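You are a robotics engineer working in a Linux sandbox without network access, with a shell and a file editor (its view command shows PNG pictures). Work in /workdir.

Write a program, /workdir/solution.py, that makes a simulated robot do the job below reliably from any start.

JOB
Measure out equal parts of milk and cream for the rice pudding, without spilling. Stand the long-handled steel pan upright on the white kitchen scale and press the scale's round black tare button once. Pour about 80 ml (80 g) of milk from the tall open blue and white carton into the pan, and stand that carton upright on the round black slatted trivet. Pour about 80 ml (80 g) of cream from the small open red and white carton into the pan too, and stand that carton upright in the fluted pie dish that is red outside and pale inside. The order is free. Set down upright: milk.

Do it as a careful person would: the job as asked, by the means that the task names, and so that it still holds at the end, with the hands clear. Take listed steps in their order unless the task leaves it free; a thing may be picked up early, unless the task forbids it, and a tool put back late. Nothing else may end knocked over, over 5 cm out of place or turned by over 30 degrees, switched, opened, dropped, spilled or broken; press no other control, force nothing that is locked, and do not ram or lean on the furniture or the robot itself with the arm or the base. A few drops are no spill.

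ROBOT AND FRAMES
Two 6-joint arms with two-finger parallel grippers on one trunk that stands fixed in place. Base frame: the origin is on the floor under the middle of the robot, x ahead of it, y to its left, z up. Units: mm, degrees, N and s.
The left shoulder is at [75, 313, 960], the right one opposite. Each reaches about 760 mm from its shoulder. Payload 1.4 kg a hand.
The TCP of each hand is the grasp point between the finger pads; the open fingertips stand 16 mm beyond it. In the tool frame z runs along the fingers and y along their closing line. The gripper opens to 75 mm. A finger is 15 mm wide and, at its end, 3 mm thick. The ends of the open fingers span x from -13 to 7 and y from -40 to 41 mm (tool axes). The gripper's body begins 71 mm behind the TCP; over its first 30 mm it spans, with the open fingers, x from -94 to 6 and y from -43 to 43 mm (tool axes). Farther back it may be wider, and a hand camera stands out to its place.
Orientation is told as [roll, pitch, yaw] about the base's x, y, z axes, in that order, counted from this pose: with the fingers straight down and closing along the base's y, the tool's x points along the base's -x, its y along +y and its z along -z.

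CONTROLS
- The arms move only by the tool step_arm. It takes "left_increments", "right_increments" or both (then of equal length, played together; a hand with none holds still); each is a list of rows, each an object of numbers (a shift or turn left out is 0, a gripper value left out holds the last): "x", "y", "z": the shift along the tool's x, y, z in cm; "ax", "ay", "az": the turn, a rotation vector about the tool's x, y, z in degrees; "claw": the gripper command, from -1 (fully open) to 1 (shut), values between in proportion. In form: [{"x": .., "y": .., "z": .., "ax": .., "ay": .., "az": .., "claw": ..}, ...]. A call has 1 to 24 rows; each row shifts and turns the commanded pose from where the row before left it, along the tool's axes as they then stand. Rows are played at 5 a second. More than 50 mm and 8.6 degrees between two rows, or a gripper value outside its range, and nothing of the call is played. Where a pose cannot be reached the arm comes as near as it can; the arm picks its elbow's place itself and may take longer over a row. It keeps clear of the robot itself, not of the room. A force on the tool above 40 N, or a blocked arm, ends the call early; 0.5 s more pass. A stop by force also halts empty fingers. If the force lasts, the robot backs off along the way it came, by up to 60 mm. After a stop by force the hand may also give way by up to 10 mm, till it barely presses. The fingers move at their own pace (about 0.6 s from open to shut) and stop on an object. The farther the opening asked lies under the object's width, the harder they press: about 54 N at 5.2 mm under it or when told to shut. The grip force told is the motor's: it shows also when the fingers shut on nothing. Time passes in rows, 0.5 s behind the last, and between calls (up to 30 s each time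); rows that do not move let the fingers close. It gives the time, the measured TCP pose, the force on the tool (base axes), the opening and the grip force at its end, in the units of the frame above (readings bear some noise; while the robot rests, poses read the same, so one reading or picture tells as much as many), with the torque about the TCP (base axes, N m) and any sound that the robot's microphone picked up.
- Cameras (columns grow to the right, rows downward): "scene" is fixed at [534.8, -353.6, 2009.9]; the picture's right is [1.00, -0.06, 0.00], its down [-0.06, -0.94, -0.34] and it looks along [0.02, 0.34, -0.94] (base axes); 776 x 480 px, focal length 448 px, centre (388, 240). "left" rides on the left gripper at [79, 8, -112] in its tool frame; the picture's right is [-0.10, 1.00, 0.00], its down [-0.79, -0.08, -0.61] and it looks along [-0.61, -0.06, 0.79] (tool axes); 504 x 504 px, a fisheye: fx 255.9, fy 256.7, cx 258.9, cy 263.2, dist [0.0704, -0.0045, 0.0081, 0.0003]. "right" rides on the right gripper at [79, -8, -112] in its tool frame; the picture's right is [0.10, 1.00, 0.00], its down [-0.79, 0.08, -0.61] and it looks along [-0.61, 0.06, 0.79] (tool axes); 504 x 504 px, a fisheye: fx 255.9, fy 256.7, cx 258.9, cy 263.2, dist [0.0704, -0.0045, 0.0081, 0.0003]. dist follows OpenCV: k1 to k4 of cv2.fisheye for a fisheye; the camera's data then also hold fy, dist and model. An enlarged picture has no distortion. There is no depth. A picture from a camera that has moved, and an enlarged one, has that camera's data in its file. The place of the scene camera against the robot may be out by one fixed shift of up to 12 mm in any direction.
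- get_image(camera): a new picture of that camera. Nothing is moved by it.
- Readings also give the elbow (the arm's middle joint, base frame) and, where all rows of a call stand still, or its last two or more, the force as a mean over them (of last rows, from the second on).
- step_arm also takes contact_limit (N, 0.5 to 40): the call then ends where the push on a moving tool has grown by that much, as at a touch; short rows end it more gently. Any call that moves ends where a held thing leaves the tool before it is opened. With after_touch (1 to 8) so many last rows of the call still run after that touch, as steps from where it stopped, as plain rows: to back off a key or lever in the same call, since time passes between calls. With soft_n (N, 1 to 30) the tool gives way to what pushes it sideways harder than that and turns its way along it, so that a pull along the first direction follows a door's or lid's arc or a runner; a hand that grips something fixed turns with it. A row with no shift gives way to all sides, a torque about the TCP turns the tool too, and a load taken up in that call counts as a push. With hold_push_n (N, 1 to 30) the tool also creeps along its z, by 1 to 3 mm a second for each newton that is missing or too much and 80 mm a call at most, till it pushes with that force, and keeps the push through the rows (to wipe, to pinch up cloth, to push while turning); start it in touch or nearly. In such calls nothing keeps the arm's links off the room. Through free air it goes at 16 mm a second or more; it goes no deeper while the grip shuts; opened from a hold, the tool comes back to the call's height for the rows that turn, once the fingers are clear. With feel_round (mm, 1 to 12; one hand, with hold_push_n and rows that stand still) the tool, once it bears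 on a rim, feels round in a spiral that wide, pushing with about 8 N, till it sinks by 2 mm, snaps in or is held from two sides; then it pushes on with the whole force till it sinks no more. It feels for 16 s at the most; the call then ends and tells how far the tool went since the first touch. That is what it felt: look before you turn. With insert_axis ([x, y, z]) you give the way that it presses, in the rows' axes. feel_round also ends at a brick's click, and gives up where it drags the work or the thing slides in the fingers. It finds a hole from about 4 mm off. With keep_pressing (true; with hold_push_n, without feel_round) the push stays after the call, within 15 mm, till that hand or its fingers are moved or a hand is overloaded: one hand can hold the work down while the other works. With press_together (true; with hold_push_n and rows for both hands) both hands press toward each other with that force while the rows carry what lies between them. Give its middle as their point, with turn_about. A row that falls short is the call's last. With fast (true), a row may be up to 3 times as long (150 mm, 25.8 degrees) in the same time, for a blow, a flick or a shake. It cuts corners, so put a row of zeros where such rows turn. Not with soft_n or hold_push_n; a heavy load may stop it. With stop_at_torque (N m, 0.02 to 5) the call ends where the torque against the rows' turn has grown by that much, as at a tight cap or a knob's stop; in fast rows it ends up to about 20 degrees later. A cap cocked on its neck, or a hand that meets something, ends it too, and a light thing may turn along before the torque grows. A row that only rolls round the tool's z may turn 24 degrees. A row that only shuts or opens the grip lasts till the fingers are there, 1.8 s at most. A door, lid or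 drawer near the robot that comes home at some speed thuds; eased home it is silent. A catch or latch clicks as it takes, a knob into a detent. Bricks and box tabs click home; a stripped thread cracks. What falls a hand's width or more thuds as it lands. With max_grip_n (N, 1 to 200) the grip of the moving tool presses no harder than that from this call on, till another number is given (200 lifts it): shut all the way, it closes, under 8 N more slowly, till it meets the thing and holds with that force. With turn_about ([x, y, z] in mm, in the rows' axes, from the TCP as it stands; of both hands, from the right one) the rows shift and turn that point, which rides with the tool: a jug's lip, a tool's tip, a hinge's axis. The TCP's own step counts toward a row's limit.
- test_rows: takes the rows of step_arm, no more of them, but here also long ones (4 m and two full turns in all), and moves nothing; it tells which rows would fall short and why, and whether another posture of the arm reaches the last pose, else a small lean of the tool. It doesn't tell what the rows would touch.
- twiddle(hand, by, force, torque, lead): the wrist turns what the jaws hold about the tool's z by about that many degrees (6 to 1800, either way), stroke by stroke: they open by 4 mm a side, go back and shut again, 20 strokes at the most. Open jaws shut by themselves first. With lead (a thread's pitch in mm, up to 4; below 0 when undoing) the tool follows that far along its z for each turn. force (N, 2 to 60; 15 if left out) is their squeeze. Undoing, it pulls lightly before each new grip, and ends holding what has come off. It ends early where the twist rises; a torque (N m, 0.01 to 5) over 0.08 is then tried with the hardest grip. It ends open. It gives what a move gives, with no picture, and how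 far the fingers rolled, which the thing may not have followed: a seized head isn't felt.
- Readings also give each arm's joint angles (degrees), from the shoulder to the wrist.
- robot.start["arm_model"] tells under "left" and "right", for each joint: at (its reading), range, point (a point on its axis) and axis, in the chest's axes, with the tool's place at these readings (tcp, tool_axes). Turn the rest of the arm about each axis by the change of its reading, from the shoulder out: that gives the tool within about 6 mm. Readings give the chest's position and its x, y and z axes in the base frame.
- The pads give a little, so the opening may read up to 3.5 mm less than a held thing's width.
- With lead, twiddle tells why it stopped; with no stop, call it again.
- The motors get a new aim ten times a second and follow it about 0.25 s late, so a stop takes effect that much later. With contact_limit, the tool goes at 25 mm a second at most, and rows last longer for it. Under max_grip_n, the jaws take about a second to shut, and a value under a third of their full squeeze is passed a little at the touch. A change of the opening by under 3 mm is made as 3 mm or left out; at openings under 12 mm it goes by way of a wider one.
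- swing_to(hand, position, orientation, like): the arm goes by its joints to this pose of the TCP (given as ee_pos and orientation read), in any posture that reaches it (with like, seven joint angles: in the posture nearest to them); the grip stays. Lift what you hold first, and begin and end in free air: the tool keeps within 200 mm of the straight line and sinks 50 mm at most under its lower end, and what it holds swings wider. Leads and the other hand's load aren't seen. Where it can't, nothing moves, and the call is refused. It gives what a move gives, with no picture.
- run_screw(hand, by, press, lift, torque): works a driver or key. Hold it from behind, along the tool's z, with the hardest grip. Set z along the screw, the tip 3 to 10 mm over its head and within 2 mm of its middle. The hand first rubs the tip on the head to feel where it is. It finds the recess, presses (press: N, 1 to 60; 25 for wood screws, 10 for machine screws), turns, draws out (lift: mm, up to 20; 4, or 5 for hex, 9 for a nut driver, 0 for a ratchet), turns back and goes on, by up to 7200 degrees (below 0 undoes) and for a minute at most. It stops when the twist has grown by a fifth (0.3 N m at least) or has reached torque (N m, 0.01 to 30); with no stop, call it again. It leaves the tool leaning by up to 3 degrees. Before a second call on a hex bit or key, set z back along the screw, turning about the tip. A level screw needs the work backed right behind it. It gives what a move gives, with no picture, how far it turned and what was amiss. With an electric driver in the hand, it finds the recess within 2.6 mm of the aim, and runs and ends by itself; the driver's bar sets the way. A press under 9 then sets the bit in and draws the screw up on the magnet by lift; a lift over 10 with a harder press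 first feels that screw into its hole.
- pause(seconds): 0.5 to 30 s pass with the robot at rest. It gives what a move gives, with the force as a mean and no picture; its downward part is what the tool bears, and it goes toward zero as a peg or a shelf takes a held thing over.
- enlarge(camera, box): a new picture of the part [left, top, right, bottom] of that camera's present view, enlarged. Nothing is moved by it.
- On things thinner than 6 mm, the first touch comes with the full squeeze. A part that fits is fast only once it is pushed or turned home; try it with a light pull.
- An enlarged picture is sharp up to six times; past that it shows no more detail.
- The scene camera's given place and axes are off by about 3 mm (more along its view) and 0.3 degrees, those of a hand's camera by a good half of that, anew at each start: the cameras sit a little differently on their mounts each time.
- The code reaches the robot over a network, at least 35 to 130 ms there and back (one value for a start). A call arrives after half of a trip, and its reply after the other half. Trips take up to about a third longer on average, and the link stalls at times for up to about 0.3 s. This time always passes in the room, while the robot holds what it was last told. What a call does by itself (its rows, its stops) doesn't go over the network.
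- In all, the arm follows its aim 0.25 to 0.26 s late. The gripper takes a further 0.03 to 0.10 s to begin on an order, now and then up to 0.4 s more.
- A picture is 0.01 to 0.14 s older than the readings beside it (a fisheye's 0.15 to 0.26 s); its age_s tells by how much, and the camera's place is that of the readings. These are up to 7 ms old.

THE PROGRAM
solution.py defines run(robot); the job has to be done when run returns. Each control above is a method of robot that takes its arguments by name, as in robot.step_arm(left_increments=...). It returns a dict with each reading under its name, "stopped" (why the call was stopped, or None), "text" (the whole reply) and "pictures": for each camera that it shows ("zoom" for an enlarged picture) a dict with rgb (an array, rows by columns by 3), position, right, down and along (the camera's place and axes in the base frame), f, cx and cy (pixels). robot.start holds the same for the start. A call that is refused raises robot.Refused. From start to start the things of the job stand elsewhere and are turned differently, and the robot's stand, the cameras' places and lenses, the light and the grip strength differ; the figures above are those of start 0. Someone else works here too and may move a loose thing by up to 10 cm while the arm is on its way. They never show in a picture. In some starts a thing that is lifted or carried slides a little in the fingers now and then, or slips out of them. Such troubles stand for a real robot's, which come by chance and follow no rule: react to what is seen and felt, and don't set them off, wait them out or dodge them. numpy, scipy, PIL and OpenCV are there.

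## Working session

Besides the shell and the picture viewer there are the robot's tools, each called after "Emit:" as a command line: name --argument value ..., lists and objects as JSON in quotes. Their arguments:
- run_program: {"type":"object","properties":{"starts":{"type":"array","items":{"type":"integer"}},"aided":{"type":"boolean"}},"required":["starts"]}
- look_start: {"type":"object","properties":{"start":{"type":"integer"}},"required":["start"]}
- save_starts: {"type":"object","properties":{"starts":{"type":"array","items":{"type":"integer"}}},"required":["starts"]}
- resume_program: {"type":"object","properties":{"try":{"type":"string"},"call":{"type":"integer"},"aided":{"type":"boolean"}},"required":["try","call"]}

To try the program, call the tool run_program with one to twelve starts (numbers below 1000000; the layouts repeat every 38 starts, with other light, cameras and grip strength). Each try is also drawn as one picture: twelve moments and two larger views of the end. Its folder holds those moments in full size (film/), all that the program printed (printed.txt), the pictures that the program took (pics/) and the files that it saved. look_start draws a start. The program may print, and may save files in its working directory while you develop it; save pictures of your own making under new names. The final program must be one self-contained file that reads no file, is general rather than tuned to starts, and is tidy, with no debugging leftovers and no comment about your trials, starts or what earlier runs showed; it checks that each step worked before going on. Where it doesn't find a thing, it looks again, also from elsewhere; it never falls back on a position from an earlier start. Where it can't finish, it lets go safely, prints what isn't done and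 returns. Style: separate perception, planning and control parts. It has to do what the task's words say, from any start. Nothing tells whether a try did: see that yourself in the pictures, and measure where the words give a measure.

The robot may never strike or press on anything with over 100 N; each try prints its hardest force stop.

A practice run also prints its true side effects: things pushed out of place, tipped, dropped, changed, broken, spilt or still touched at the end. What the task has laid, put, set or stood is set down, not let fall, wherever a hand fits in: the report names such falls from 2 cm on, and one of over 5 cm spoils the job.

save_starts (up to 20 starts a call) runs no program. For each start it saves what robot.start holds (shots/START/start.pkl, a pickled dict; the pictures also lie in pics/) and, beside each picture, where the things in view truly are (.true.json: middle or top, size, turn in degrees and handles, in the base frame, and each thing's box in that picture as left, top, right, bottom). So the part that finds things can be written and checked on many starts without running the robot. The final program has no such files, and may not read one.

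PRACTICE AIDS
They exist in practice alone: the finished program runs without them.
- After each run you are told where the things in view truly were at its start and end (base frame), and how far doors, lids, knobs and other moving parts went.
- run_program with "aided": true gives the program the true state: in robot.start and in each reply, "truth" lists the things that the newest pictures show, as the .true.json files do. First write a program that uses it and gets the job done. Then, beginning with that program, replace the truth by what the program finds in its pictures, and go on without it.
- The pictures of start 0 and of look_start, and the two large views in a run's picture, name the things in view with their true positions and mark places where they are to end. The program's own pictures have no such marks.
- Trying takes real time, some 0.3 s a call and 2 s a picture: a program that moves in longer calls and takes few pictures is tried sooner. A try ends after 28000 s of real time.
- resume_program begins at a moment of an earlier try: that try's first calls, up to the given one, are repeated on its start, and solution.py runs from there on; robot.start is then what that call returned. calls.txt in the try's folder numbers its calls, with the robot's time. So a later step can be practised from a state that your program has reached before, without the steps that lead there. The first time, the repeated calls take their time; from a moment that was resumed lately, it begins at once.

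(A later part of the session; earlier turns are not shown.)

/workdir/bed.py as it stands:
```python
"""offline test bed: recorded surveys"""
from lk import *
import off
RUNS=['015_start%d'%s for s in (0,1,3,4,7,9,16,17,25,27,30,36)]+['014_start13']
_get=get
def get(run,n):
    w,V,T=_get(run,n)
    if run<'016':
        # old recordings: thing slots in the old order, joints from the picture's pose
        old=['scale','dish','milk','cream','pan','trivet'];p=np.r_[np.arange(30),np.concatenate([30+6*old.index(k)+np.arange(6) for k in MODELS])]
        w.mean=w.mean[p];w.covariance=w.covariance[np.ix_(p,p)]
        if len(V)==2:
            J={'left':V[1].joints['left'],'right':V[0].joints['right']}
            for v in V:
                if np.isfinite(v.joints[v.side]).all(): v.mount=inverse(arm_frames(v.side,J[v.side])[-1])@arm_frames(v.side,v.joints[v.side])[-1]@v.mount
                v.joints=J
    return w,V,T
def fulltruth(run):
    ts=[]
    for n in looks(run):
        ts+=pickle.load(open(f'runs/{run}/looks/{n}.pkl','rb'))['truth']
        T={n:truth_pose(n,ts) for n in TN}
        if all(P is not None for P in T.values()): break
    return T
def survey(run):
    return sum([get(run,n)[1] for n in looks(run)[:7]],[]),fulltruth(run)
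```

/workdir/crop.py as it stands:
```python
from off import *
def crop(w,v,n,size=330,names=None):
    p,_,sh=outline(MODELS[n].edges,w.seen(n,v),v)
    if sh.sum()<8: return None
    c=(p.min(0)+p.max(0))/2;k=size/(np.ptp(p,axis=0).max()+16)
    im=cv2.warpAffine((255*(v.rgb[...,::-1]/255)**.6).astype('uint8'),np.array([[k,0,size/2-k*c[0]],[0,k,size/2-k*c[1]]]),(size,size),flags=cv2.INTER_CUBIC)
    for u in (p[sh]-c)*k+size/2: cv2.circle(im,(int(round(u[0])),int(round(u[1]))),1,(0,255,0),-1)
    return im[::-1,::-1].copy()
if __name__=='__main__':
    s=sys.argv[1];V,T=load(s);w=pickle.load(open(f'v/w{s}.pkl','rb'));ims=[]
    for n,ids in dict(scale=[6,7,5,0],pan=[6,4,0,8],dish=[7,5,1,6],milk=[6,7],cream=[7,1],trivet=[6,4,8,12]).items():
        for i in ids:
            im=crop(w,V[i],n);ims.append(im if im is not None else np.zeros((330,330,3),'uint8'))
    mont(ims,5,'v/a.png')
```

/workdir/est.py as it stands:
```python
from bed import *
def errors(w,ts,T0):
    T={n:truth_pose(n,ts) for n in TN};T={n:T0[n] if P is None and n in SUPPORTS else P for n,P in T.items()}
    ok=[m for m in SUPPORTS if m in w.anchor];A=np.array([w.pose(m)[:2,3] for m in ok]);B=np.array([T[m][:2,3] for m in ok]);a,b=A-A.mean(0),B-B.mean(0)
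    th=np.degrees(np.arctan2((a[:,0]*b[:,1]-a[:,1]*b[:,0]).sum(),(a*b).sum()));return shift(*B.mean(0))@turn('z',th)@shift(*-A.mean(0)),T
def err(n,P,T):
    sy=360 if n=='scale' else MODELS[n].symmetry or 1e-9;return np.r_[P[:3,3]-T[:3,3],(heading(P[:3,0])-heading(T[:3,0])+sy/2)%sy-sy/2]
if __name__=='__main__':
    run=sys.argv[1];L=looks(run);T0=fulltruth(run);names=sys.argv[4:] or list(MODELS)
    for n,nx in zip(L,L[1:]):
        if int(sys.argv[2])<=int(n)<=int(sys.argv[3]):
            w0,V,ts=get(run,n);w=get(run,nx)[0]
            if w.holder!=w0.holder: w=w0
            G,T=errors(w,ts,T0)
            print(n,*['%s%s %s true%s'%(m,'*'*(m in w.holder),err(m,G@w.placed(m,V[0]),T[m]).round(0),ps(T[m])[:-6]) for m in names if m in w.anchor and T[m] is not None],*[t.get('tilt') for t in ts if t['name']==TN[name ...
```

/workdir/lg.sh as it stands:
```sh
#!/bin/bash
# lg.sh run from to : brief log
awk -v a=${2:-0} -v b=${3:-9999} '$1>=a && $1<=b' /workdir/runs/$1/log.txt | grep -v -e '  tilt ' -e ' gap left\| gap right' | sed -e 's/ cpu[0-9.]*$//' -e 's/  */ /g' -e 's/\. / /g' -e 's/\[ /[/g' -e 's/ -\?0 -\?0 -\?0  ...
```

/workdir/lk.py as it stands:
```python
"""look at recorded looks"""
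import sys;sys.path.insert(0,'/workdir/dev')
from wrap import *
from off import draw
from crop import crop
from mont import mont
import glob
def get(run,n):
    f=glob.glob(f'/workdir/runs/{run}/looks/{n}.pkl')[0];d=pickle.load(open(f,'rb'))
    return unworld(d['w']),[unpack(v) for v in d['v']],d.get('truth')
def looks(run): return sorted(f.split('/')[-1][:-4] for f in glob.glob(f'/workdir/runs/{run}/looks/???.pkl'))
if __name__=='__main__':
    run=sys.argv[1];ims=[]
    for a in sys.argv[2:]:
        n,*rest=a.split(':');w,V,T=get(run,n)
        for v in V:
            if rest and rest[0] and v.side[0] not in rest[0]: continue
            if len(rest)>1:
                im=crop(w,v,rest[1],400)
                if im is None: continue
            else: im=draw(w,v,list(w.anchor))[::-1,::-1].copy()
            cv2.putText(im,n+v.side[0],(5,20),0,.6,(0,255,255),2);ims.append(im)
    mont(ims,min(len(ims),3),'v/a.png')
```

Emit:
run_program --starts '[0,7,16,30,40,43,44,46,48,50,52,53]' --aided true

```text
start 0: the program ran to its end; ended at 555 s after 537 calls; force stops 0; side effects: none; picture: runs/019_start0/film.png
truly, at the start (base frame, mm): milk pan middle [488.0, 326.0, 949.0], turned 90.0 degrees; kitchen scale pan top [588.0, -20.0, 918.0], turned -90.0 degrees; kitchen scale tare button middle [484.0, -75.0, 919.0], slid to -0.0 (shut 0.0, open 2.0); milk carton middle [633.0, 146.0, 1016.0], turned -35.0 degrees; trivet middle [616.0, 330.0, 909.0], turned -90.0 degrees; heavy cream carton middle [537.0, -383.0, 966.0], turned 95.0 degrees; pie dish middle [739.0, -264.0, 922.0], turned -93.0 degrees; lid middle [450.0, 650.0, 905.0], turned -90.0 degrees; lid middle [450.0, 750.0, 905.0], turned -90.0 degrees; dish cupboard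 drawer middle [596.0, -276.0, 779.0], slid to -0.0 (shut 0.0, open 465.0); salt shaker middle [666.0, 606.0, 935.0], turned -90.0 degrees; cinnamon sugar jar middle [694.0, 470.0, 981.0], turned -90.0 degrees; kitchen scale middle [570.0, -20.0, 909.0], turned -90.0 degrees; left pantry cupboard door middle [401.0, 648.0, 510.0], turned to 0.0 degrees (shut 0.0, open 108.0); slow cooker dial middle [703.0, 350.0, 943.0], turned to 0.0 degrees (shut 0.0, open 180.0); mixing bowl middle [711.0, 726.0, 974.0], turned -90.0 degrees
truly, at the end (base frame, mm): milk pan middle [668.0, -21.0, 967.0], turned -1.0 degrees; kitchen scale pan top [588.0, -20.0, 918.0], turned -90.0 degrees; kitchen scale tare button middle [484.0, -75.0, 919.0], slid to -0.0 (shut 0.0, open 2.0); milk carton middle [620.0, 353.0, 1034.0], turned -12.0 degrees; trivet middle [616.0, 331.0, 909.0], turned -90.0 degrees; heavy cream carton middle [709.0, -258.0, 973.0], turned 80.0 degrees; pie dish middle [739.0, -264.0, 922.0], turned -93.0 degrees
truly, parts that move: kitchen scale tare button slides from 0 (shut) to 2 (open) mm: -0 at the start, -0 to 2 on the way, -0 at the end; dish cupboard drawer slides from 0 (shut) to 465 (open) mm: -0 at the start, -0 to -0 on the way, -0 at the end; left pantry cupboard door turns from 0 (shut) to 108 (open) degrees: 0 at the start, 0 to 0 on the way, 0 at the end; slow cooker dial turns from 0 (shut) to 180 (open) degrees: 0 at the start, 0 to 0 on the way, 0 at the end
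Done: 82 g of milk and 80 g of cream are in the pan.

start 7: the program ran to its end; ended at 531 s after 515 calls; force stops 0; side effects: none; picture: runs/019_start7/film.png
truly, at the start (base frame, mm): milk pan middle [532.0, 365.0, 949.0], turned 88.0 degrees; kitchen scale pan top [688.0, -20.0, 918.0], turned -90.0 degrees; kitchen scale tare button middle [584.0, -75.0, 919.0], slid to -0.0 (shut 0.0, open 2.0); milk carton middle [628.0, 127.0, 1016.0], turned -157.0 degrees; trivet middle [715.0, 330.0, 909.0], turned -90.0 degrees; heavy cream carton middle [525.0, -182.0, 966.0], turned -172.0 degrees; pie dish middle [740.0, -309.0, 922.0], turned -87.0 degrees; lid middle [550.0, 650.0, 905.0], turned -90.0 degrees; lid middle [550.0, 750.0, 905.0], turned -90.0 degrees; dish cupboard drawer middle [696.0, -276.0, 779.0], slid to -0.0 (shut 0.0, open 465.0); kitchen scale middle [670.0, -20.0, 909.0], turned -90.0 degrees; left pantry cupboard door middle [501.0, 648.0, 510.0], turned to 0.0 degrees (shut 0.0, open 108.0)
truly, at the end (base frame, mm): milk pan middle [754.0, -18.0, 967.0], turned -1.0 degrees; kitchen scale tare button middle [584.0, -75.0, 919.0], slid to -0.0 (shut 0.0, open 2.0); milk carton middle [718.0, 339.0, 1034.0], turned 160.0 degrees; trivet middle [715.0, 330.0, 909.0], turned -90.0 degrees; heavy cream carton middle [711.0, -300.0, 973.0], turned 167.0 degrees; pie dish middle [740.0, -309.0, 922.0], turned -87.0 degrees
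truly, parts that move: kitchen scale tare button slides from 0 (shut) to 2 (open) mm: -0 at the start, -0 to 2 on the way, -0 at the end; dish cupboard drawer slides from 0 (shut) to 465 (open) mm: -0 at the start, -0 to -0 on the way, -0 at the end; left pantry cupboard door turns from 0 (shut) to 108 (open) degrees: 0 at the start, 0 to 0 on the way, 0 at the end; slow cooker dial turns from 0 (shut) to 180 (open) degrees: 0 at the start, 0 to 0 on the way, 0 at the end
Done: 82 g of milk and 80 g of cream are in the pan.

start 16: the program ran to its end; ended at 483 s after 412 calls; force stops 0; side effects: trivet was pushed out of place; milk carton is still touched; picture: runs/019_start16/film.png
truly, at the start (base frame, mm): milk pan middle [483.0, 375.0, 949.0], turned 90.0 degrees; kitchen scale pan top [588.0, 30.0, 918.0], turned -90.0 degrees; kitchen scale tare button middle [484.0, -25.0, 919.0], slid to -0.0 (shut 0.0, open 2.0); milk carton middle [629.0, 226.0, 1016.0], turned 71.0 degrees; trivet middle [615.0, 380.0, 909.0], turned -90.0 degrees; heavy cream carton middle [420.0, -229.0, 966.0], turned 163.0 degrees; pie dish middle [671.0, -202.0, 922.0], turned 3.0 degrees; lid middle [450.0, 700.0, 905.0], turned -90.0 degrees; lid middle [450.0, 800.0, 905.0], turned -90.0 degrees; dish cupboard drawer middle [596.0, -226.0, 779.0], slid to -0.0 (shut 0.0, open 465.0); salt shaker middle [666.0, 656.0, 935.0], turned -90.0 degrees; left pantry cupboard door middle [401.0, 698.0, 510.0], turned to 0.0 degrees (shut 0.0, open 108.0); cinnamon sugar jar middle [694.0, 520.0, 981.0], turned -90.0 degrees
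truly, at the end (base frame, mm): milk pan middle [665.0, 22.0, 967.0], turned -4.0 degrees; kitchen scale pan top [588.0, 30.0, 918.0], turned -90.0 degrees; kitchen scale tare button middle [484.0, -25.0, 919.0], slid to -0.0 (shut 0.0, open 2.0); milk carton middle [530.0, 270.0, 1018.0], turned 59.0 degrees; trivet middle [600.0, 483.0, 909.0], turned -85.0 degrees; heavy cream carton middle [420.0, -229.0, 966.0], turned 163.0 degrees; pie dish middle [671.0, -202.0, 922.0], turned 3.0 degrees; slow cooker dial middle [703.0, 400.0, 943.0], turned to 0.0 degrees (shut 0.0, open 180.0); kitchen scale middle [570.0, 30.0, 909.0], turned -90.0 degrees; wooden spoon middle [802.0, 460.0, 1042.0], turned -5.0 degrees; cinnamon sugar jar middle [715.0, 548.0, 981.0], turned -104.0 degrees; stoneware crock middle [850.0, 400.0, 1008.0], turned -90.0 degrees; slow cooker middle [849.0, 400.0, 983.0], turned -90.0 degrees; salt shaker middle [666.0, 656.0, 935.0], turned -90.0 degrees
truly, parts that move: kitchen scale tare button slides from 0 (shut) to 2 (open) mm: -0 at the start, -0 to 2 on the way, -0 at the end; dish cupboard drawer slides from 0 (shut) to 465 (open) mm: -0 at the start, -0 to -0 on the way, -0 at the end; left pantry cupboard door turns from 0 (shut) to 108 (open) degrees: 0 at the start, 0 to 0 on the way, 0 at the end; slow cooker dial turns from 0 (shut) to 180 (open) degrees: 0 at the start, 0 to 0 on the way, 0 at the end
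Stopped: the trivet is not found standing upright.
Not done: the milk is not on the trivet; the cream is not on the dish; 0 g of cream are measured out, not 80 g.

start 30: the program ran to its end; ended at 823 s after 743 calls; force stops 0; side effects: none; picture: runs/019_start30/film.png
truly, at the start (base frame, mm): milk pan middle [583.0, 325.0, 949.0], turned 90.0 degrees; kitchen scale pan top [688.0, -20.0, 918.0], turned -90.0 degrees; kitchen scale tare button middle [584.0, -75.0, 919.0], slid to -0.0 (shut 0.0, open 2.0); milk carton middle [706.0, 186.0, 1016.0], turned 86.0 degrees; trivet middle [715.0, 330.0, 909.0], turned -90.0 degrees; heavy cream carton middle [519.0, -202.0, 966.0], turned 52.0 degrees; pie dish middle [792.0, -293.0, 922.0], turned 17.0 degrees; lid middle [550.0, 750.0, 905.0], turned -90.0 degrees; dish cupboard drawer middle [696.0, -276.0, 779.0], slid to -0.0 (shut 0.0, open 465.0); kitchen scale middle [670.0, -20.0, 909.0], turned -90.0 degrees; left pantry cupboard door middle [501.0, 648.0, 510.0], turned to 0.0 degrees (shut 0.0, open 108.0)
truly, at the end (base frame, mm): milk pan middle [761.0, 2.0, 967.0], turned 10.0 degrees; kitchen scale tare button middle [584.0, -75.0, 919.0], slid to -0.0 (shut 0.0, open 2.0); milk carton middle [723.0, 333.0, 1034.0], turned 125.0 degrees; trivet middle [715.0, 330.0, 909.0], turned -90.0 degrees; heavy cream carton middle [747.0, -279.0, 973.0], turned 77.0 degrees; pie dish middle [792.0, -293.0, 922.0], turned 17.0 degrees
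truly, parts that move: kitchen scale tare button slides from 0 (shut) to 2 (open) mm: -0 at the start, -0 to 2 on the way, -0 at the end; dish cupboard drawer slides from 0 (shut) to 465 (open) mm: -0 at the start, -0 to -0 on the way, -0 at the end; left pantry cupboard door turns from 0 (shut) to 108 (open) degrees: 0 at the start, 0 to 0 on the way, 0 at the end; slow cooker dial turns from 0 (shut) to 180 (open) degrees: 0 at the start, 0 to 0 on the way, 0 at the end
Done: 84 g of milk and 80 g of cream are in the pan.

start 40: the program ran to its end; ended at 510 s after 471 calls; force stops 0; side effects: none; picture: runs/019_start40/film.png
truly, at the start (base frame, mm): milk pan middle [483.0, 325.0, 949.0], turned 90.0 degrees; kitchen scale pan top [588.0, -20.0, 918.0], turned -90.0 degrees; kitchen scale tare button middle [484.0, -75.0, 919.0], slid to -0.0 (shut 0.0, open 2.0); milk carton middle [625.0, 149.0, 1016.0], turned 65.0 degrees; trivet middle [615.0, 330.0, 909.0], turned -90.0 degrees; heavy cream carton middle [487.0, -363.0, 966.0], turned -158.0 degrees; pie dish middle [717.0, -275.0, 922.0], turned 97.0 degrees; lid middle [450.0, 650.0, 905.0], turned -90.0 degrees; lid middle [450.0, 750.0, 905.0], turned -90.0 degrees; dish cupboard drawer middle [596.0, -276.0, 779.0], slid to -0.0 (shut 0.0, open 465.0); salt shaker middle [666.0, 606.0, 935.0], turned -90.0 degrees; kitchen scale middle [570.0, -20.0, 909.0], turned -90.0 degrees; cinnamon sugar jar middle [694.0, 470.0, 981.0], turned -90.0 degrees; left pantry cupboard door middle [401.0, 648.0, 510.0], turned to 0.0 degrees (shut 0.0, open 108.0); slow cooker dial middle [703.0, 350.0, 943.0], turned to 0.0 degrees (shut 0.0, open 180.0); mixing bowl middle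 [711.0, 726.0, 974.0], turned -90.0 degrees
truly, at the end (base frame, mm): milk pan middle [668.0, -26.0, 967.0], turned -1.0 degrees; kitchen scale tare button middle [484.0, -75.0, 919.0], slid to -0.0 (shut 0.0, open 2.0); milk carton middle [621.0, 336.0, 1034.0], turned 105.0 degrees; trivet middle [615.0, 330.0, 909.0], turned -90.0 degrees; heavy cream carton middle [687.0, -260.0, 973.0], turned 159.0 degrees; pie dish middle [717.0, -275.0, 922.0], turned 97.0 degrees
truly, parts that move: kitchen scale tare button slides from 0 (shut) to 2 (open) mm: -0 at the start, -0 to 2 on the way, -0 at the end; dish cupboard drawer slides from 0 (shut) to 465 (open) mm: -0 at the start, -0 to -0 on the way, -0 at the end; left pantry cupboard door turns from 0 (shut) to 108 (open) degrees: 0 at the start, 0 to 0 on the way, 0 at the end; slow cooker dial turns from 0 (shut) to 180 (open) degrees: 0 at the start, 0 to 0 on the way, 0 at the end
Done: 83 g of milk and 79 g of cream are in the pan.

start 43: the program ran to its end; ended at 502 s after 471 calls; force stops 0; side effects: none; picture: runs/019_start43/film.png
truly, at the start (base frame, mm): milk pan middle [483.0, 325.0, 949.0], turned 90.0 degrees; kitchen scale pan top [588.0, -20.0, 918.0], turned -90.0 degrees; kitchen scale tare button middle [484.0, -75.0, 919.0], slid to -0.0 (shut 0.0, open 2.0); milk carton middle [558.0, 122.0, 1016.0], turned 12.0 degrees; trivet middle [615.0, 330.0, 909.0], turned -90.0 degrees; heavy cream carton middle [449.0, -188.0, 966.0], turned 74.0 degrees; pie dish middle [740.0, -297.0, 922.0], turned 104.0 degrees; lid middle [450.0, 750.0, 905.0], turned -90.0 degrees; dish cupboard drawer middle [596.0, -276.0, 779.0], slid to -0.0 (shut 0.0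, open 465.0); salt shaker middle [666.0, 606.0, 935.0], turned -90.0 degrees; kitchen scale middle [570.0, -20.0, 909.0], turned -90.0 degrees; left pantry cupboard door middle [401.0, 648.0, 510.0], turned to 0.0 degrees (shut 0.0, open 108.0); cinnamon sugar jar middle [694.0, 470.0, 981.0], turned -90.0 degrees; mixing bowl middle [711.0, 726.0, 974.0], turned -90.0 degrees; slow cooker dial middle [703.0, 350.0, 943.0], turned to 0.0 degrees (shut 0.0, open 180.0); mesh strainer middle [670.0, 759.0, 1018.0], turned -38.0 degrees
truly, at the end (base frame, mm): milk pan middle [655.0, 8.0, 967.0], turned 24.0 degrees; kitchen scale tare button middle [484.0, -75.0, 919.0], slid to -0.0 (shut 0.0, open 2.0); milk carton middle [624.0, 333.0, 1034.0], turned 5.0 degrees; trivet middle [620.0, 332.0, 909.0], turned -88.0 degrees; heavy cream carton middle [709.0, -289.0, 973.0], turned 79.0 degrees; pie dish middle [740.0, -297.0, 922.0], turned 104.0 degrees
truly, parts that move: kitchen scale tare button slides from 0 (shut) to 2 (open) mm: -0 at the start, -0 to 2 on the way, -0 at the end; dish cupboard drawer slides from 0 (shut) to 465 (open) mm: -0 at the start, -0 to -0 on the way, -0 at the end; left pantry cupboard door turns from 0 (shut) to 108 (open) degrees: 0 at the start, 0 to 0 on the way, 0 at the end; slow cooker dial turns from 0 (shut) to 180 (open) degrees: 0 at the start, 0 to 0 on the way, 0 at the end
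Done: 81 g of milk and 79 g of cream are in the pan.

start 44: the program ran to its end; ended at 549 s after 495 calls; force stops 0; side effects: none; picture: runs/019_start44/film.png
truly, at the start (base frame, mm): milk pan middle [483.0, 325.0, 949.0], turned 90.0 degrees; kitchen scale pan top [588.0, -20.0, 918.0], turned -90.0 degrees; kitchen scale tare button middle [484.0, -75.0, 919.0], slid to -0.0 (shut 0.0, open 2.0); milk carton middle [624.0, 149.0, 1016.0], turned 174.0 degrees; trivet middle [615.0, 330.0, 909.0], turned -90.0 degrees; heavy cream carton middle [508.0, -231.0, 966.0], turned 3.0 degrees; pie dish middle [710.0, -282.0, 922.0], turned -165.0 degrees; lid middle [450.0, 750.0, 905.0], turned -90.0 degrees; dish cupboard drawer middle [596.0, -276.0, 779.0], slid to -0.0 (shut 0.0, open 465.0); salt shaker middle [666.0, 606.0, 935.0], turned -90.0 degrees; kitchen scale middle [570.0, -20.0, 909.0], turned -90.0 degrees; left pantry cupboard door middle [401.0, 648.0, 510.0], turned to 0.0 degrees (shut 0.0, open 108.0); cinnamon sugar jar middle [694.0, 470.0, 981.0], turned -90.0 degrees; slow cooker dial middle [703.0, 350.0, 943.0], turned to 0.0 degrees (shut 0.0, open 180.0); mixing bowl middle [711.0, 726.0, 974.0], turned -90.0 degrees; mesh strainer middle [670.0, 759.0, 1018.0], turned -38.0 degrees
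truly, at the end (base frame, mm): milk pan middle [662.0, -27.0, 967.0], turned -1.0 degrees; kitchen scale tare button middle [484.0, -75.0, 919.0], slid to -0.0 (shut 0.0, open 2.0); milk carton middle [616.0, 336.0, 1034.0], turned -167.0 degrees; trivet middle [615.0, 330.0, 909.0], turned -90.0 degrees; heavy cream carton middle [685.0, -296.0, 973.0], turned 27.0 degrees; pie dish middle [710.0, -282.0, 922.0], turned -165.0 degrees
truly, parts that move: kitchen scale tare button slides from 0 (shut) to 2 (open) mm: -0 at the start, -0 to 2 on the way, -0 at the end; dish cupboard drawer slides from 0 (shut) to 465 (open) mm: -0 at the start, -0 to -0 on the way, -0 at the end; left pantry cupboard door turns from 0 (shut) to 108 (open) degrees: 0 at the start, 0 to 0 on the way, 0 at the end; slow cooker dial turns from 0 (shut) to 180 (open) degrees: 0 at the start, 0 to 0 on the way, 0 at the end
Done: 80 g of milk and 80 g of cream are in the pan.

start 46: the program ran to its end; ended at 500 s after 500 calls; force stops 0; side effects: none; picture: runs/019_start46/film.png
truly, at the start (base frame, mm): milk pan middle [483.0, 325.0, 949.0], turned 90.0 degrees; kitchen scale pan top [588.0, -20.0, 918.0], turned -90.0 degrees; kitchen scale tare button middle [484.0, -75.0, 919.0], slid to -0.0 (shut 0.0, open 2.0); milk carton middle [655.0, 164.0, 1016.0], turned -89.0 degrees; trivet middle [615.0, 330.0, 909.0], turned -90.0 degrees; heavy cream carton middle [498.0, -328.0, 966.0], turned -159.0 degrees; pie dish middle [746.0, -300.0, 922.0], turned 84.0 degrees; lid middle [450.0, 650.0, 905.0], turned -90.0 degrees; lid middle [450.0, 750.0, 905.0], turned -90.0 degrees; dish cupboard drawer middle [596.0, -276.0, 779.0], slid to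 -0.0 (shut 0.0, open 465.0); salt shaker middle [666.0, 606.0, 935.0], turned -90.0 degrees; kitchen scale middle [570.0, -20.0, 909.0], turned -90.0 degrees; cinnamon sugar jar middle [694.0, 470.0, 981.0], turned -90.0 degrees; left pantry cupboard door middle [401.0, 648.0, 510.0], turned to 0.0 degrees (shut 0.0, open 108.0); slow cooker dial middle [703.0, 350.0, 943.0], turned to 0.0 degrees (shut 0.0, open 180.0); mixing bowl middle [711.0, 726.0, 974.0], turned -90.0 degrees
truly, at the end (base frame, mm): milk pan middle [663.0, -25.0, 967.0], turned -1.0 degrees; kitchen scale pan top [588.0, -20.0, 918.0], turned -90.0 degrees; kitchen scale tare button middle [484.0, -75.0, 919.0], slid to -0.0 (shut 0.0, open 2.0); milk carton middle [620.0, 340.0, 1034.0], turned -85.0 degrees; trivet middle [615.0, 330.0, 909.0], turned -90.0 degrees; heavy cream carton middle [720.0, -315.0, 973.0], turned -154.0 degrees; pie dish middle [746.0, -300.0, 922.0], turned 84.0 degrees
truly, parts that move: kitchen scale tare button slides from 0 (shut) to 2 (open) mm: -0 at the start, -0 to 2 on the way, -0 at the end; dish cupboard drawer slides from 0 (shut) to 465 (open) mm: -0 at the start, -0 to -0 on the way, -0 at the end; left pantry cupboard door turns from 0 (shut) to 108 (open) degrees: 0 at the start, 0 to 0 on the way, 0 at the end; slow cooker dial turns from 0 (shut) to 180 (open) degrees: 0 at the start, 0 to 0 on the way, 0 at the end
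Done: 82 g of milk and 79 g of cream are in the pan.

start 48: the program ran to its end; ended at 488 s after 485 calls; force stops 0; side effects: none; picture: runs/019_start48/film.png
truly, at the start (base frame, mm): milk pan middle [483.0, 325.0, 949.0], turned 90.0 degrees; kitchen scale pan top [588.0, -20.0, 918.0], turned -90.0 degrees; kitchen scale tare button middle [484.0, -75.0, 919.0], slid to -0.0 (shut 0.0, open 2.0); milk carton middle [639.0, 130.0, 1016.0], turned -126.0 degrees; trivet middle [615.0, 330.0, 909.0], turned -90.0 degrees; heavy cream carton middle [489.0, -367.0, 966.0], turned -163.0 degrees; pie dish middle [694.0, -288.0, 922.0], turned -2.0 degrees; lid middle [450.0, 650.0, 905.0], turned -90.0 degrees; lid middle [450.0, 750.0, 905.0], turned -90.0 degrees; dish cupboard drawer middle [596.0, -276.0, 779.0], slid to -0.0 (shut 0.0, open 465.0); salt shaker middle [666.0, 606.0, 935.0], turned -90.0 degrees; kitchen scale middle [570.0, -20.0, 909.0], turned -90.0 degrees; cinnamon sugar jar middle [694.0, 470.0, 981.0], turned -90.0 degrees; left pantry cupboard door middle [401.0, 648.0, 510.0], turned to 0.0 degrees (shut 0.0, open 108.0); slow cooker dial middle [703.0, 350.0, 943.0], turned to 0.0 degrees (shut 0.0, open 180.0); mixing bowl middle [711.0, 726.0, 974.0], turned -90.0 degrees
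truly, at the end (base frame, mm): milk pan middle [662.0, -27.0, 967.0], turned -3.0 degrees; kitchen scale tare button middle [484.0, -75.0, 919.0], slid to -0.0 (shut 0.0, open 2.0); milk carton middle [620.0, 336.0, 1034.0], turned -62.0 degrees; trivet middle [615.0, 330.0, 909.0], turned -90.0 degrees; heavy cream carton middle [678.0, -288.0, 973.0], turned -166.0 degrees; pie dish middle [694.0, -288.0, 922.0], turned -3.0 degrees; kitchen scale middle [570.0, -20.0, 909.0], turned -90.0 degrees
truly, parts that move: kitchen scale tare button slides from 0 (shut) to 2 (open) mm: -0 at the start, -0 to 2 on the way, -0 at the end; dish cupboard drawer slides from 0 (shut) to 465 (open) mm: -0 at the start, -0 to -0 on the way, -0 at the end; left pantry cupboard door turns from 0 (shut) to 108 (open) degrees: 0 at the start, 0 to 0 on the way, 0 at the end; slow cooker dial turns from 0 (shut) to 180 (open) degrees: 0 at the start, 0 to 0 on the way, 0 at the end
Done: 84 g of milk and 79 g of cream are in the pan.

start 50: the program ran to its end; ended at 529 s after 513 calls; force stops 0; side effects: none; picture: runs/019_start50/film.png
truly, at the start (base frame, mm): milk pan middle [483.0, 325.0, 949.0], turned 90.0 degrees; kitchen scale pan top [588.0, -20.0, 918.0], turned -90.0 degrees; kitchen scale tare button middle [484.0, -75.0, 919.0], slid to -0.0 (shut 0.0, open 2.0); milk carton middle [618.0, 169.0, 1016.0], turned -155.0 degrees; trivet middle [615.0, 330.0, 909.0], turned -90.0 degrees; heavy cream carton middle [511.0, -262.0, 966.0], turned -68.0 degrees; pie dish middle [750.0, -289.0, 922.0], turned 179.0 degrees; lid middle [450.0, 750.0, 905.0], turned -90.0 degrees; dish cupboard drawer middle [596.0, -276.0, 779.0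], slid to -0.0 (shut 0.0, open 465.0); salt shaker middle [666.0, 606.0, 935.0], turned -90.0 degrees; kitchen scale middle [570.0, -20.0, 909.0], turned -90.0 degrees; cinnamon sugar jar middle [694.0, 470.0, 981.0], turned -90.0 degrees; left pantry cupboard door middle [401.0, 648.0, 510.0], turned to 0.0 degrees (shut 0.0, open 108.0); slow cooker dial middle [703.0, 350.0, 943.0], turned to 0.0 degrees (shut 0.0, open 180.0); mixing bowl middle [711.0, 726.0, 974.0], turned -90.0 degrees; mesh strainer middle [670.0, 759.0, 1018.0], turned -38.0 degrees
truly, at the end (base frame, mm): milk pan middle [663.0, -22.0, 967.0], turned 2.0 degrees; kitchen scale pan top [588.0, -20.0, 918.0], turned -90.0 degrees; kitchen scale tare button middle [484.0, -75.0, 919.0], slid to -0.0 (shut 0.0, open 2.0); milk carton middle [619.0, 341.0, 1034.0], turned 149.0 degrees; trivet middle [615.0, 330.0, 909.0], turned -90.0 degrees; heavy cream carton middle [718.0, -281.0, 973.0], turned -101.0 degrees; pie dish middle [750.0, -289.0, 922.0], turned 179.0 degrees
truly, parts that move: kitchen scale tare button slides from 0 (shut) to 2 (open) mm: -0 at the start, -0 to 2 on the way, -0 at the end; dish cupboard drawer slides from 0 (shut) to 465 (open) mm: -0 at the start, -0 to -0 on the way, -0 at the end; left pantry cupboard door turns from 0 (shut) to 108 (open) degrees: 0 at the start, 0 to 0 on the way, 0 at the end; slow cooker dial turns from 0 (shut) to 180 (open) degrees: 0 at the start, 0 to 0 on the way, 0 at the end
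Done: 83 g of milk and 80 g of cream are in the pan.

start 52: the program ran to its end; ended at 597 s after 482 calls; force stops 0; side effects: none; picture: runs/019_start52/film.png
truly, at the start (base frame, mm): milk pan middle [433.0, 275.0, 949.0], turned 90.0 degrees; kitchen scale pan top [538.0, -70.0, 918.0], turned -90.0 degrees; kitchen scale tare button middle [434.0, -125.0, 919.0], slid to -0.0 (shut 0.0, open 2.0); milk carton middle [587.0, 117.0, 1016.0], turned 153.0 degrees; trivet middle [565.0, 280.0, 909.0], turned -90.0 degrees; heavy cream carton middle [451.0, -249.0, 966.0], turned -128.0 degrees; pie dish middle [660.0, -320.0, 922.0], turned 167.0 degrees; lid middle [400.0, 600.0, 905.0], turned -90.0 degrees; slow cooker dial middle [653.0, 300.0, 943.0], turned to 0.0 degrees (shut 0.0, open 180.0); cinnamon sugar jar middle [644.0, 420.0, 981.0], turned -90.0 degrees; salt shaker middle [616.0, 556.0, 935.0], turned -90.0 degrees; dish cupboard drawer middle [546.0, -326.0, 779.0], slid to -0.0 (shut 0.0, open 465.0); lid middle [400.0, 700.0, 905.0], turned -90.0 degrees; kitchen scale middle [520.0, -70.0, 909.0], turned -90.0 degrees; wooden spoon middle [752.0, 360.0, 1042.0], turned -5.0 degrees
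truly, at the end (base frame, mm): milk pan middle [616.0, -73.0, 967.0], turned -1.0 degrees; kitchen scale tare button middle [434.0, -125.0, 919.0], slid to -0.0 (shut 0.0, open 2.0); milk carton middle [576.0, 103.0, 1016.0], turned 123.0 degrees; trivet middle [565.0, 280.0, 909.0], turned -90.0 degrees; heavy cream carton middle [451.0, -249.0, 966.0], turned -128.0 degrees; pie dish middle [660.0, -320.0, 922.0], turned 167.0 degrees; kitchen scale middle [520.0, -70.0, 909.0], turned -90.0 degrees; slow cooker dial middle [653.0, 300.0, 943.0], turned to 0.0 degrees (shut 0.0, open 180.0); cinnamon sugar jar middle [644.0, 420.0, 981.0], turned -90.0 degrees; lid middle [400.0, 600.0, 905.0], turned -90.0 degrees
truly, parts that move: kitchen scale tare button slides from 0 (shut) to 2 (open) mm: -0 at the start, -0 to 2 on the way, -0 at the end; slow cooker dial turns from 0 (shut) to 180 (open) degrees: 0 at the start, 0 to 0 on the way, 0 at the end; dish cupboard drawer slides from 0 (shut) to 465 (open) mm: -0 at the start, -0 to -0 on the way, -0 at the end
Stopped: cannot see the pan.
Not done: the milk is not on the trivet; the cream is not on the dish; 0 g of milk are measured out, not 80 g; 0 g of cream are measured out, not 80 g.

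start 53: the program ran to its end; ended at 526 s after 485 calls; force stops 0; side effects: none; picture: runs/019_start53/film.png
truly, at the start (base frame, mm): milk pan middle [483.0, 225.0, 949.0], turned 90.0 degrees; kitchen scale pan top [588.0, -120.0, 918.0], turned -90.0 degrees; kitchen scale tare button middle [484.0, -175.0, 919.0], slid to -0.0 (shut 0.0, open 2.0); milk carton middle [620.0, 82.0, 1016.0], turned -159.0 degrees; trivet middle [615.0, 230.0, 909.0], turned -90.0 degrees; heavy cream carton middle [539.0, -315.0, 966.0], turned -92.0 degrees; pie dish middle [731.0, -354.0, 922.0], turned 87.0 degrees; lid middle [450.0, 550.0, 905.0], turned -90.0 degrees; dish cupboard drawer middle [596.0, -376.0, 779.0], slid to -0.0 (shut 0.0, open 465.0); kitchen scale middle [570.0, -120.0, 909.0], turned -90.0 degrees; lid middle [450.0, 650.0, 905.0], turned -90.0 degrees; cinnamon sugar jar middle [694.0, 370.0, 981.0], turned -90.0 degrees; slow cooker dial middle [703.0, 250.0, 943.0], turned to 0.0 degrees (shut 0.0, open 180.0); salt shaker middle [666.0, 506.0, 935.0], turned -90.0 degrees; right pantry cupboard door middle [401.0, 98.0, 510.0], turned to 0.0 degrees (shut 0.0, open 108.0)
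truly, at the end (base frame, mm): milk pan middle [667.0, -112.0, 967.0], turned 8.0 degrees; kitchen scale tare button middle [484.0, -175.0, 919.0], slid to -0.0 (shut 0.0, open 2.0); milk carton middle [620.0, 241.0, 1034.0], turned -161.0 degrees; trivet middle [615.0, 230.0, 909.0], turned -90.0 degrees; heavy cream carton middle [701.0, -334.0, 973.0], turned -119.0 degrees; pie dish middle [731.0, -354.0, 922.0], turned 87.0 degrees; kitchen scale middle [570.0, -120.0, 909.0], turned -90.0 degrees; lid middle [450.0, 550.0, 905.0], turned -90.0 degrees
truly, parts that move: kitchen scale tare button slides from 0 (shut) to 2 (open) mm: -0 at the start, -0 to 2 on the way, -0 at the end; dish cupboard drawer slides from 0 (shut) to 465 (open) mm: -0 at the start, -0 to -0 on the way, -0 at the end; slow cooker dial turns from 0 (shut) to 180 (open) degrees: 0 at the start, 0 to 0 on the way, 0 at the end; right pantry cupboard door turns from 0 (shut) to 108 (open) degrees: 0 at the start, 0 to 0 on the way, 0 at the end
Done: 82 g of milk and 79 g of cream are in the pan.
```

```bash
cd /workdir; grep -h '!!!\|STOPPED\|TEXT\|NEED' runs/019_start*/log.txt -H | sed 's/runs.019_start//; s/.log.txt//' | cut -c1-110 | awk -F: '{a[$1]=a[$1] ";" $2 $3} END{for(k in a) print k, a[k]}' | sed 's/  */ /g; s/!!! //g' | cut -c1-600; W=220 ./lg.sh 019_start16 130 420 | grep -v -e weigh -e PARK | head -90
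```

```text
0 ; 81 117.9 STOPPED stopped in row 2 (left hand) the arm was blocked; the commanded pose is now the measured ; 81 117.9 Setback a move was stopped stopped in row 2 (left hand); 82 119.9 STOPPED stopped in row 4 (left hand) the arm was blocked; the commanded pose is now the measured ; 82 119.9 Setback a move was stopped stopped in row 4 (left hand); 83 121.7 STOPPED stopped in row 3 (left hand) the arm was blocked; the commanded pose is now the measured ; 83 121.7 Setback a move was stopped stopped in row 3 (left hand); 84 123.5 STOPPED stopped in row 3 (left hand) the arm was blocked; the com
7 ;101 139.0 NEED pan;107 143.4 Lost pan
16 ; 93 134.4 NEED pan;310 341.7 NEED trivet;320 351.6 Lost trivet;374 438.0 Setback the milk does not come to rest on the counter;389 456.6 Setback the milk does not come to rest on the counter;404 474.9 Setback the milk does not come to rest on the counter
30 ;391 416.0 Setback the scale's display cannot be read;412 443.3 Setback a pose is out of the right arm's reach;412 443.3 Setback a pose is out of the right arm's reach;480 526.0 Lost trivet;681 748.4 STOPPED stopped in row 15 (right hand) the arm was blocked; the commanded pose is now the measur;681 748.4 Setback a move was stopped stopped in row 15 (right hand);717 791.6 Lost trivet
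44 ; 92 132.8 NEED pan; 98 137.3 Lost pan
46 ;468 464.6 NEED cream;474 469.0 Lost cream
50 ;293 310.2 NEED trivet;303 319.2 Lost trivet;492 505.7 NEED cream
52 ;101 135.8 Lost pan;180 241.0 Lost milk;187 247.4 Lost milk;223 295.5 Lost pan;230 302.7 Lost pan;249 328.8 Lost pan;256 335.8 Lost pan;263 342.8 Lost pan;270 349.8 Lost pan;309 394.3 Lost pan;332 424.2 Lost pan;359 457.2 Lost pan;392 495.5 Lost pan;425 534.6 Lost pan;432 541.7 Lost pan;439 548.8 Lost pan;446 555.9 Lost pan;453 562.9 Lost pan;460 569.9 Lost pan;467 576.9 Lost pan;474 583.8 Lost pan
53 ; 98 140.2 NEED pan
130 175.9 look dis 61:109 mil 95:106 cre 34:105 sca 171:95 pan 107:100 tri 85:61/56/56 
132 179.7 SOUND heard: click
133 181.2 bear right off [0.7 -0.1 3.2] F-3.5
134 182.4 bear right off [1.2 0.2 4.5] F0.0
140 191.5 look dis 91:105 mil 102:115 cre 29:116 sca 173:103 pan 121:97 tri 83:71/69/71 
141 191.5 TAKE milk
141 191.5 grip 7.3 left (0 4 115|-90 6 0)
141 191.5 route right (436 -46 999|30 48 0) (293 -253 1192|11 46 3)
145 197.4 look dis 98:102 mil 127:111 cre 110:108 sca 152:105 pan 131:116 tri 80:87 
149 201.8 look dis 96:105 mil 118:112 cre 98:114 sca 134:102 pan 130:98 tri 77:94 
150 204.9 route left (297 268 1173|-7 51 8) (525 267 1026|-19 6 0)
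154 210.1 look dis 95:97 mil 141:113 cre 57:115 sca 153:108 pan 154:106 tri 95:68/89/89 Dtri[2.6 2.2 0 0 -0.1 -0 ]
158 216.8 look dis 59:97 mil 143:113 cre 57:117 sca 102:103 pan 138:86 tri 67:91 Dtri[-1.7 1.5 -0.1]
160 220.6 trim left off [-0.1 -0.3 -0.5] bias [0 -0.2 0.2 -0.1 0.1 -0.1] F0.0
163 221.7 look dis 59:94 mil 129:118 cre 57:115 sca 98:104 pan 128:74/81/87 tri 58:90 Dpan[-1 -2.2 -0.1 -0 0 3.7]
166 226.1 trim left off [-0.5 1.6 -1 ] bias [-0.1 -0.1 0.2 -0.5 0.1 -0.1] F0.0
169 227.2 look dis 59:95 mil 129:113 cre 57:118 sca 98:102 pan 127:91 tri 58:101 
176 236.3 bear left off [1.6 0.5 4.3] F2.0
180 241.7 trim left off [0.1 -0.5 0.8] bias [-0.1 -0.1 0.2 -0.3 -0 -0 ] F1.4
183 242.8 look PRI 0:0 dis 59:98 mil 79:85 cre 57:113 sca 83:102 pan 124:96 tri 22:96 Dmil[-0.1 1 -4.7 1.2 0 1.7] Dl[0.3 1.8 -2 ] held[621 235 938|74 l1.6] F1.4 gap66.2 true tilt 2
183 242.8 POUR milk [264 151.7 66 ] 130.0
183 242.8 route right (293 -253 1193|11 46 3) (523 -105 1134|59 30 0)
187 247.4 look PRI 0:100 dis 91:77/91/86 cre 24:111 sca 99:105 pan 140:91 tri 22:78/79/55/47 Ddis[1.8 3 -0] Dcre[1.3 -1.8 -0 0 0 0.8] Dl[0.1 1.9 -0.4] Dr[0.4 -1.4 -0.6] held[621 237 938|74 l1.7] F1.4 gap66.2 true tilt 2
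191 252.4 look PRI 0:100 dis 41:80 cre 0:0 sca 89:105 pan 167:106 tri 21:87 held[621 238 938|74 l1.8] F1.4 gap66.2 true tilt 2
192 252.4 route left (620 239 1058|-18 6 -0) (597 185 1074|-36 4 0)
197 257.5 look PRI 0:100 dis 41:73/70/34/34/34/34/34 cre 0:0 sca 72:106 pan 140:123 tri 18:77 Dmil[0 0.2 -4.2 -0.2 0 -0 ] held[597 184 937|56 l1.4] F1.4 gap65.9 true tilt 2
200 265.1 trim left off [-2.2 -1.4 -1.6] bias [-0.1 -0.5 0.5 -0.2 -0 -0.8] F1.8
203 266.2 look PRI 0:100 dis 47:79/74/29 cre 37:110 sca 138:103 pan 174:125 tri 25:66/59/62/30 Dcre[-2.1 0.4 0.1 -0 -0 1.7] held[606 253 979|45 l48.2] F1.8 gap65.9 true tilt 48
303 334.6 trim left off [0.2 0.6 -0.1] bias [-0.1 -0.1 0.2 -0.2 -0.2 0.1] F1.3
306 335.8 look PRI 0:100 dis 40:77/77/49/43/43/43 cre 0:0 sca 90:104 pan 143:121 tri 20:86 Dmil[-0.4 -11.8 -0.6 -4.7 0.1 -0 ] held[611 176 951|56 l4.9] F1.3 gap65.9 true tilt 5
306 335.8 LEAVE milk trivet [617 394 918|76 l0.1]
306 335.8 route left (598 185 1079|-36 5 -0) (613 396 1076|-15 10 -0)
310 341.7 look PRI 0:100 dis 40:72/77/77 cre 0:0 sca 85:104 pan 160:104 tri 35:26/26/13/15 Dl[-0.9 -1.5 -0.6] held[606 365 944|73 l4.8] F1.3 gap65.9 true tilt 5
310 341.7 NEED trivet
320 351.6 !!! Lost trivet
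320 351.6 look PRI 0:100 dis 40:74/77/80/27 cre 0:0 sca 97:105 pan 208:109 tri 106:25/22/12 PRI 0:100 dis 40:74/82/74 cre 0:0 sca 113:105 pan 208:102 tri 106:21/21/20 held[606 364 943|73 l5.0] F1.3 gap65.9 true tilt 5
320 351.6 FIND trivet
323 354.4 look PRI 0:100 dis 40:74/77/72 cre 0:0 sca 85:107 pan 161:101 tri 35:26/35/14/11 held[606 364 944|73 l4.9] F1.3 gap65.9 true tilt 5
323 354.4 route right (524 -103 1132|59 30 -0) (379 79 1149|48 42 -0)
327 360.0 look PRI 0:100 dis 9:47 cre 0:0 sca 77:106 pan 159:96 tri 40:12/13/58 held[606 364 944|73 l4.7] F1.3 gap65.9 true tilt 5
327 360.0 route right (378 78 1149|48 42 -0) (525 -373 1066|11 54 0)
331 365.1 look PRI 0:100 dis 97:81 cre 21:114 sca 107:105 pan 141:106 tri 34:40/49/9/25/66/15 Dcre[1.2 -1.1 -0 0 -0 -2.1] held[607 364 944|73 l4.7] F1.3 gap65.9 true tilt 5
335 370.6 look PRI 0:100 dis 84:83 cre 19:132 sca 32:111 pan 98:108 tri 5:71 held[607 365 944|73 l4.6] F1.3 gap65.9 true tilt 4
335 370.6 route right (525 -373 1067|11 54 0) (491 -295 1066|12 54 0)
339 375.6 look PRI 0:100 dis 85:84 cre 53:103 sca 54:90 pan 130:102 tri 12:35 Dcre[0.7 2.4 0 -0 -0 -0.6] held[606 366 943|73 l4.7] F1.3 gap65.9 true tilt 4
339 375.6 route right (491 -295 1066|12 54 0) (414 -311 1079|12 42 0)
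343 382.0 look PRI 0:100 dis 62:103 cre 70:93 sca 65:92 pan 112:105 tri 19:46 held[606 366 943|73 l4.9] F1.3 gap65.9 true tilt 4
343 382.0 route right (414 -310 1079|12 42 0) (461 -4 1066|61 54 0)
347 389.6 look PRI 0:100 dis 86:81 cre 44:102 sca 104:103 pan 126:107 tri 30:16/37/40/26/37/18 held[606 366 942|73 l4.8] F1.3 gap65.9 true tilt 4
351 396.1 look PRI 0:100 dis 34:63/63/55 cre 0:0 sca 129:110 pan 157:88 tri 35:16/18/26/24/49/21 held[606 366 942|73 l4.8] F1.3 gap65.9 true tilt 4
351 396.1 route right (461 -4 1066|61 54 -0) (581 -123 1049|47 42 0)
355 404.1 look PRI 0:100 dis 75:80 cre 0:0 sca 110:82 pan 153:87 tri 20:27/36/50/41 held[606 367 943|73 l4.6] F1.3 gap65.9 true tilt 4
355 404.1 route right (580 -122 1049|47 42 0) (457 -22 1019|12 55 0)
359 413.2 look PRI 0:100 dis 72:100 cre 0:0 sca 122:97 pan 126:103 tri 43:40/41/69/78/44 held[606 366 942|73 l4.8] F1.3 gap65.9 true tilt 4
359 413.2 LET_GO
359 413.2 LEAVE milk counter [525 272 900|60 l0.0]
359 413.2 route left (611 393 1075|-16 10 -1) (521 275 1073|-32 9 0)
363 422.0 look PRI 0:100 dis 82:98 cre 0:0 sca 129:94 pan 125:105 tri 45:26/19/55/39 Dl[0.3 0.9 1.9] held[527 273 947|60 l0.8] F1.3 gap65.9 true tilt 1
366 427.1 trim left off [3 -0.6 13.9] bias [-0.1 0.5 0.2 0.5 0 -0.6] F-1.4
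369 428.2 look PRI 0:100 dis 82:101 cre 0:0 sca 129:96 pan 123:104 tri 33:11/16/81 Dl[0 -1.2 4.7] held[535 271 939|60 l3.1] F-1.4 gap65.9 true tilt 3
372 434.3 bear left off [5.1 -3.8 40.9] F-0.3
373 435.7 bear left off [4.8 -4.5 41.5] F2.0
374 438.0 !!! Setback the milk does not come to rest on the counter
374 438.0 LEAVE milk counter [525 272 900|60 l0.0]
374 438.0 route left (521 275 1073|-32 9 0) (521 275 1073|-32 9 0)
378 440.4 look PRI 0:100 dis 82:104 cre 0:0 sca 135:95 pan 118:101 tri 41:16/13/24 Dmil[0.4 12 0.5 5.2 -0.2 0 ] Dl[-0.4 -0.1 -3.3] held[517 281 941|60 l5.6] F2.0 gap65.9 true tilt 5
381 445.6 trim left off [2.9 -0.6 15.1] bias [0.1 0.6 0.7 1.6 0.1 -0.6] F-1.0
384 446.8 look PRI 0:100 dis 82:106 cre 0:0 sca 119:97 pan 114:98 tri 23:20/23/59 Dl[0 -1 3.3] held[536 272 939|60 l3.6] F-1.0 gap65.9 true tilt 4
387 452.9 bear left off [2.8 -3 41.3] F-0.3
388 454.4 bear left off [2.8 -4.4 42.7] F2.0
389 456.6 !!! Setback the milk does not come to rest on the counter
389 456.6 LEAVE milk counter [525 272 900|60 l0.0]
389 456.6 route left (521 275 1073|-32 4 0) (521 275 1073|-32 4 0)
393 459.1 look PRI 0:100 dis 81:105 cre 0:0 sca 120:98 pan 113:105 tri 30:15/26/26/24/32 Dmil[0.3 9.5 0.4 4 -0.1 0 ] Dl[-0.5 -0.3 -3.3] held[514 276 939|60 l4.7] F2.0 gap65.9 true tilt 4
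396 464.2 trim left off [1.6 0.2 13.8] bias [0.1 1.5 0.9 3.1 0.6 -1.5] F-0.2
399 465.4 look PRI 0:100 dis 81:104 cre 0:0 sca 111:91 pan 112:99 tri 23:20/21/81 Dl[-0.5 -1.1 3 ] held[533 272 937|60 l2.9] F-0.2 gap65.9 true tilt 3
402 471.2 bear left off [2.3 -4.1 39.8] F-0.3
403 472.6 bear left off [1.9 -5.4 41.2] F2.0
404 474.9 !!! Setback the milk does not come to rest on the counter
404 474.9 route right (460 -24 1018|12 55 0) (295 -253 1192|11 46 3)
408 478.7 look PRI 0:100 dis 72:96 cre 67:121 sca 89:99 pan 104:89 tri 19:17 Dmil[0.3 11.5 0.6 4.8 -0.1 0 ] held[517 282 941|61 l5.3] F2.0 gap65.9 true tilt 5
412 482.8 look PRI 0:100 dis 68:100 cre 57:121 sca 66:100 pan 95:96 tri 17:7 held[517 282 940|61 l5.5] F2.0 gap65.9 true tilt 5
412 482.8 END cpu 88 {'milk': 83}
```

```bash
cd /workdir && python est.py 019_start16 165 200 milk; python lk.py 019_start16 175:l 183:l 183:r 187:r 197:r 197:l
```

```text
169 milk [-5. -3.  0.  1.] true[629 226 900|71 0
175 milk* [-6. -4.  1.  0.] true[631 228 900|72 1
183 milk* [-5. -2. 38.  2.] true[627 228 900|72 2
187 milk* [-5. -2. 38.  2.] true[627 228 900|72 2
191 milk* [-6. -1. 38.  2.] true[627 228 900|72 2
197 milk* [-5. -3. 37.  2.] true[603 176 900|54 2
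```

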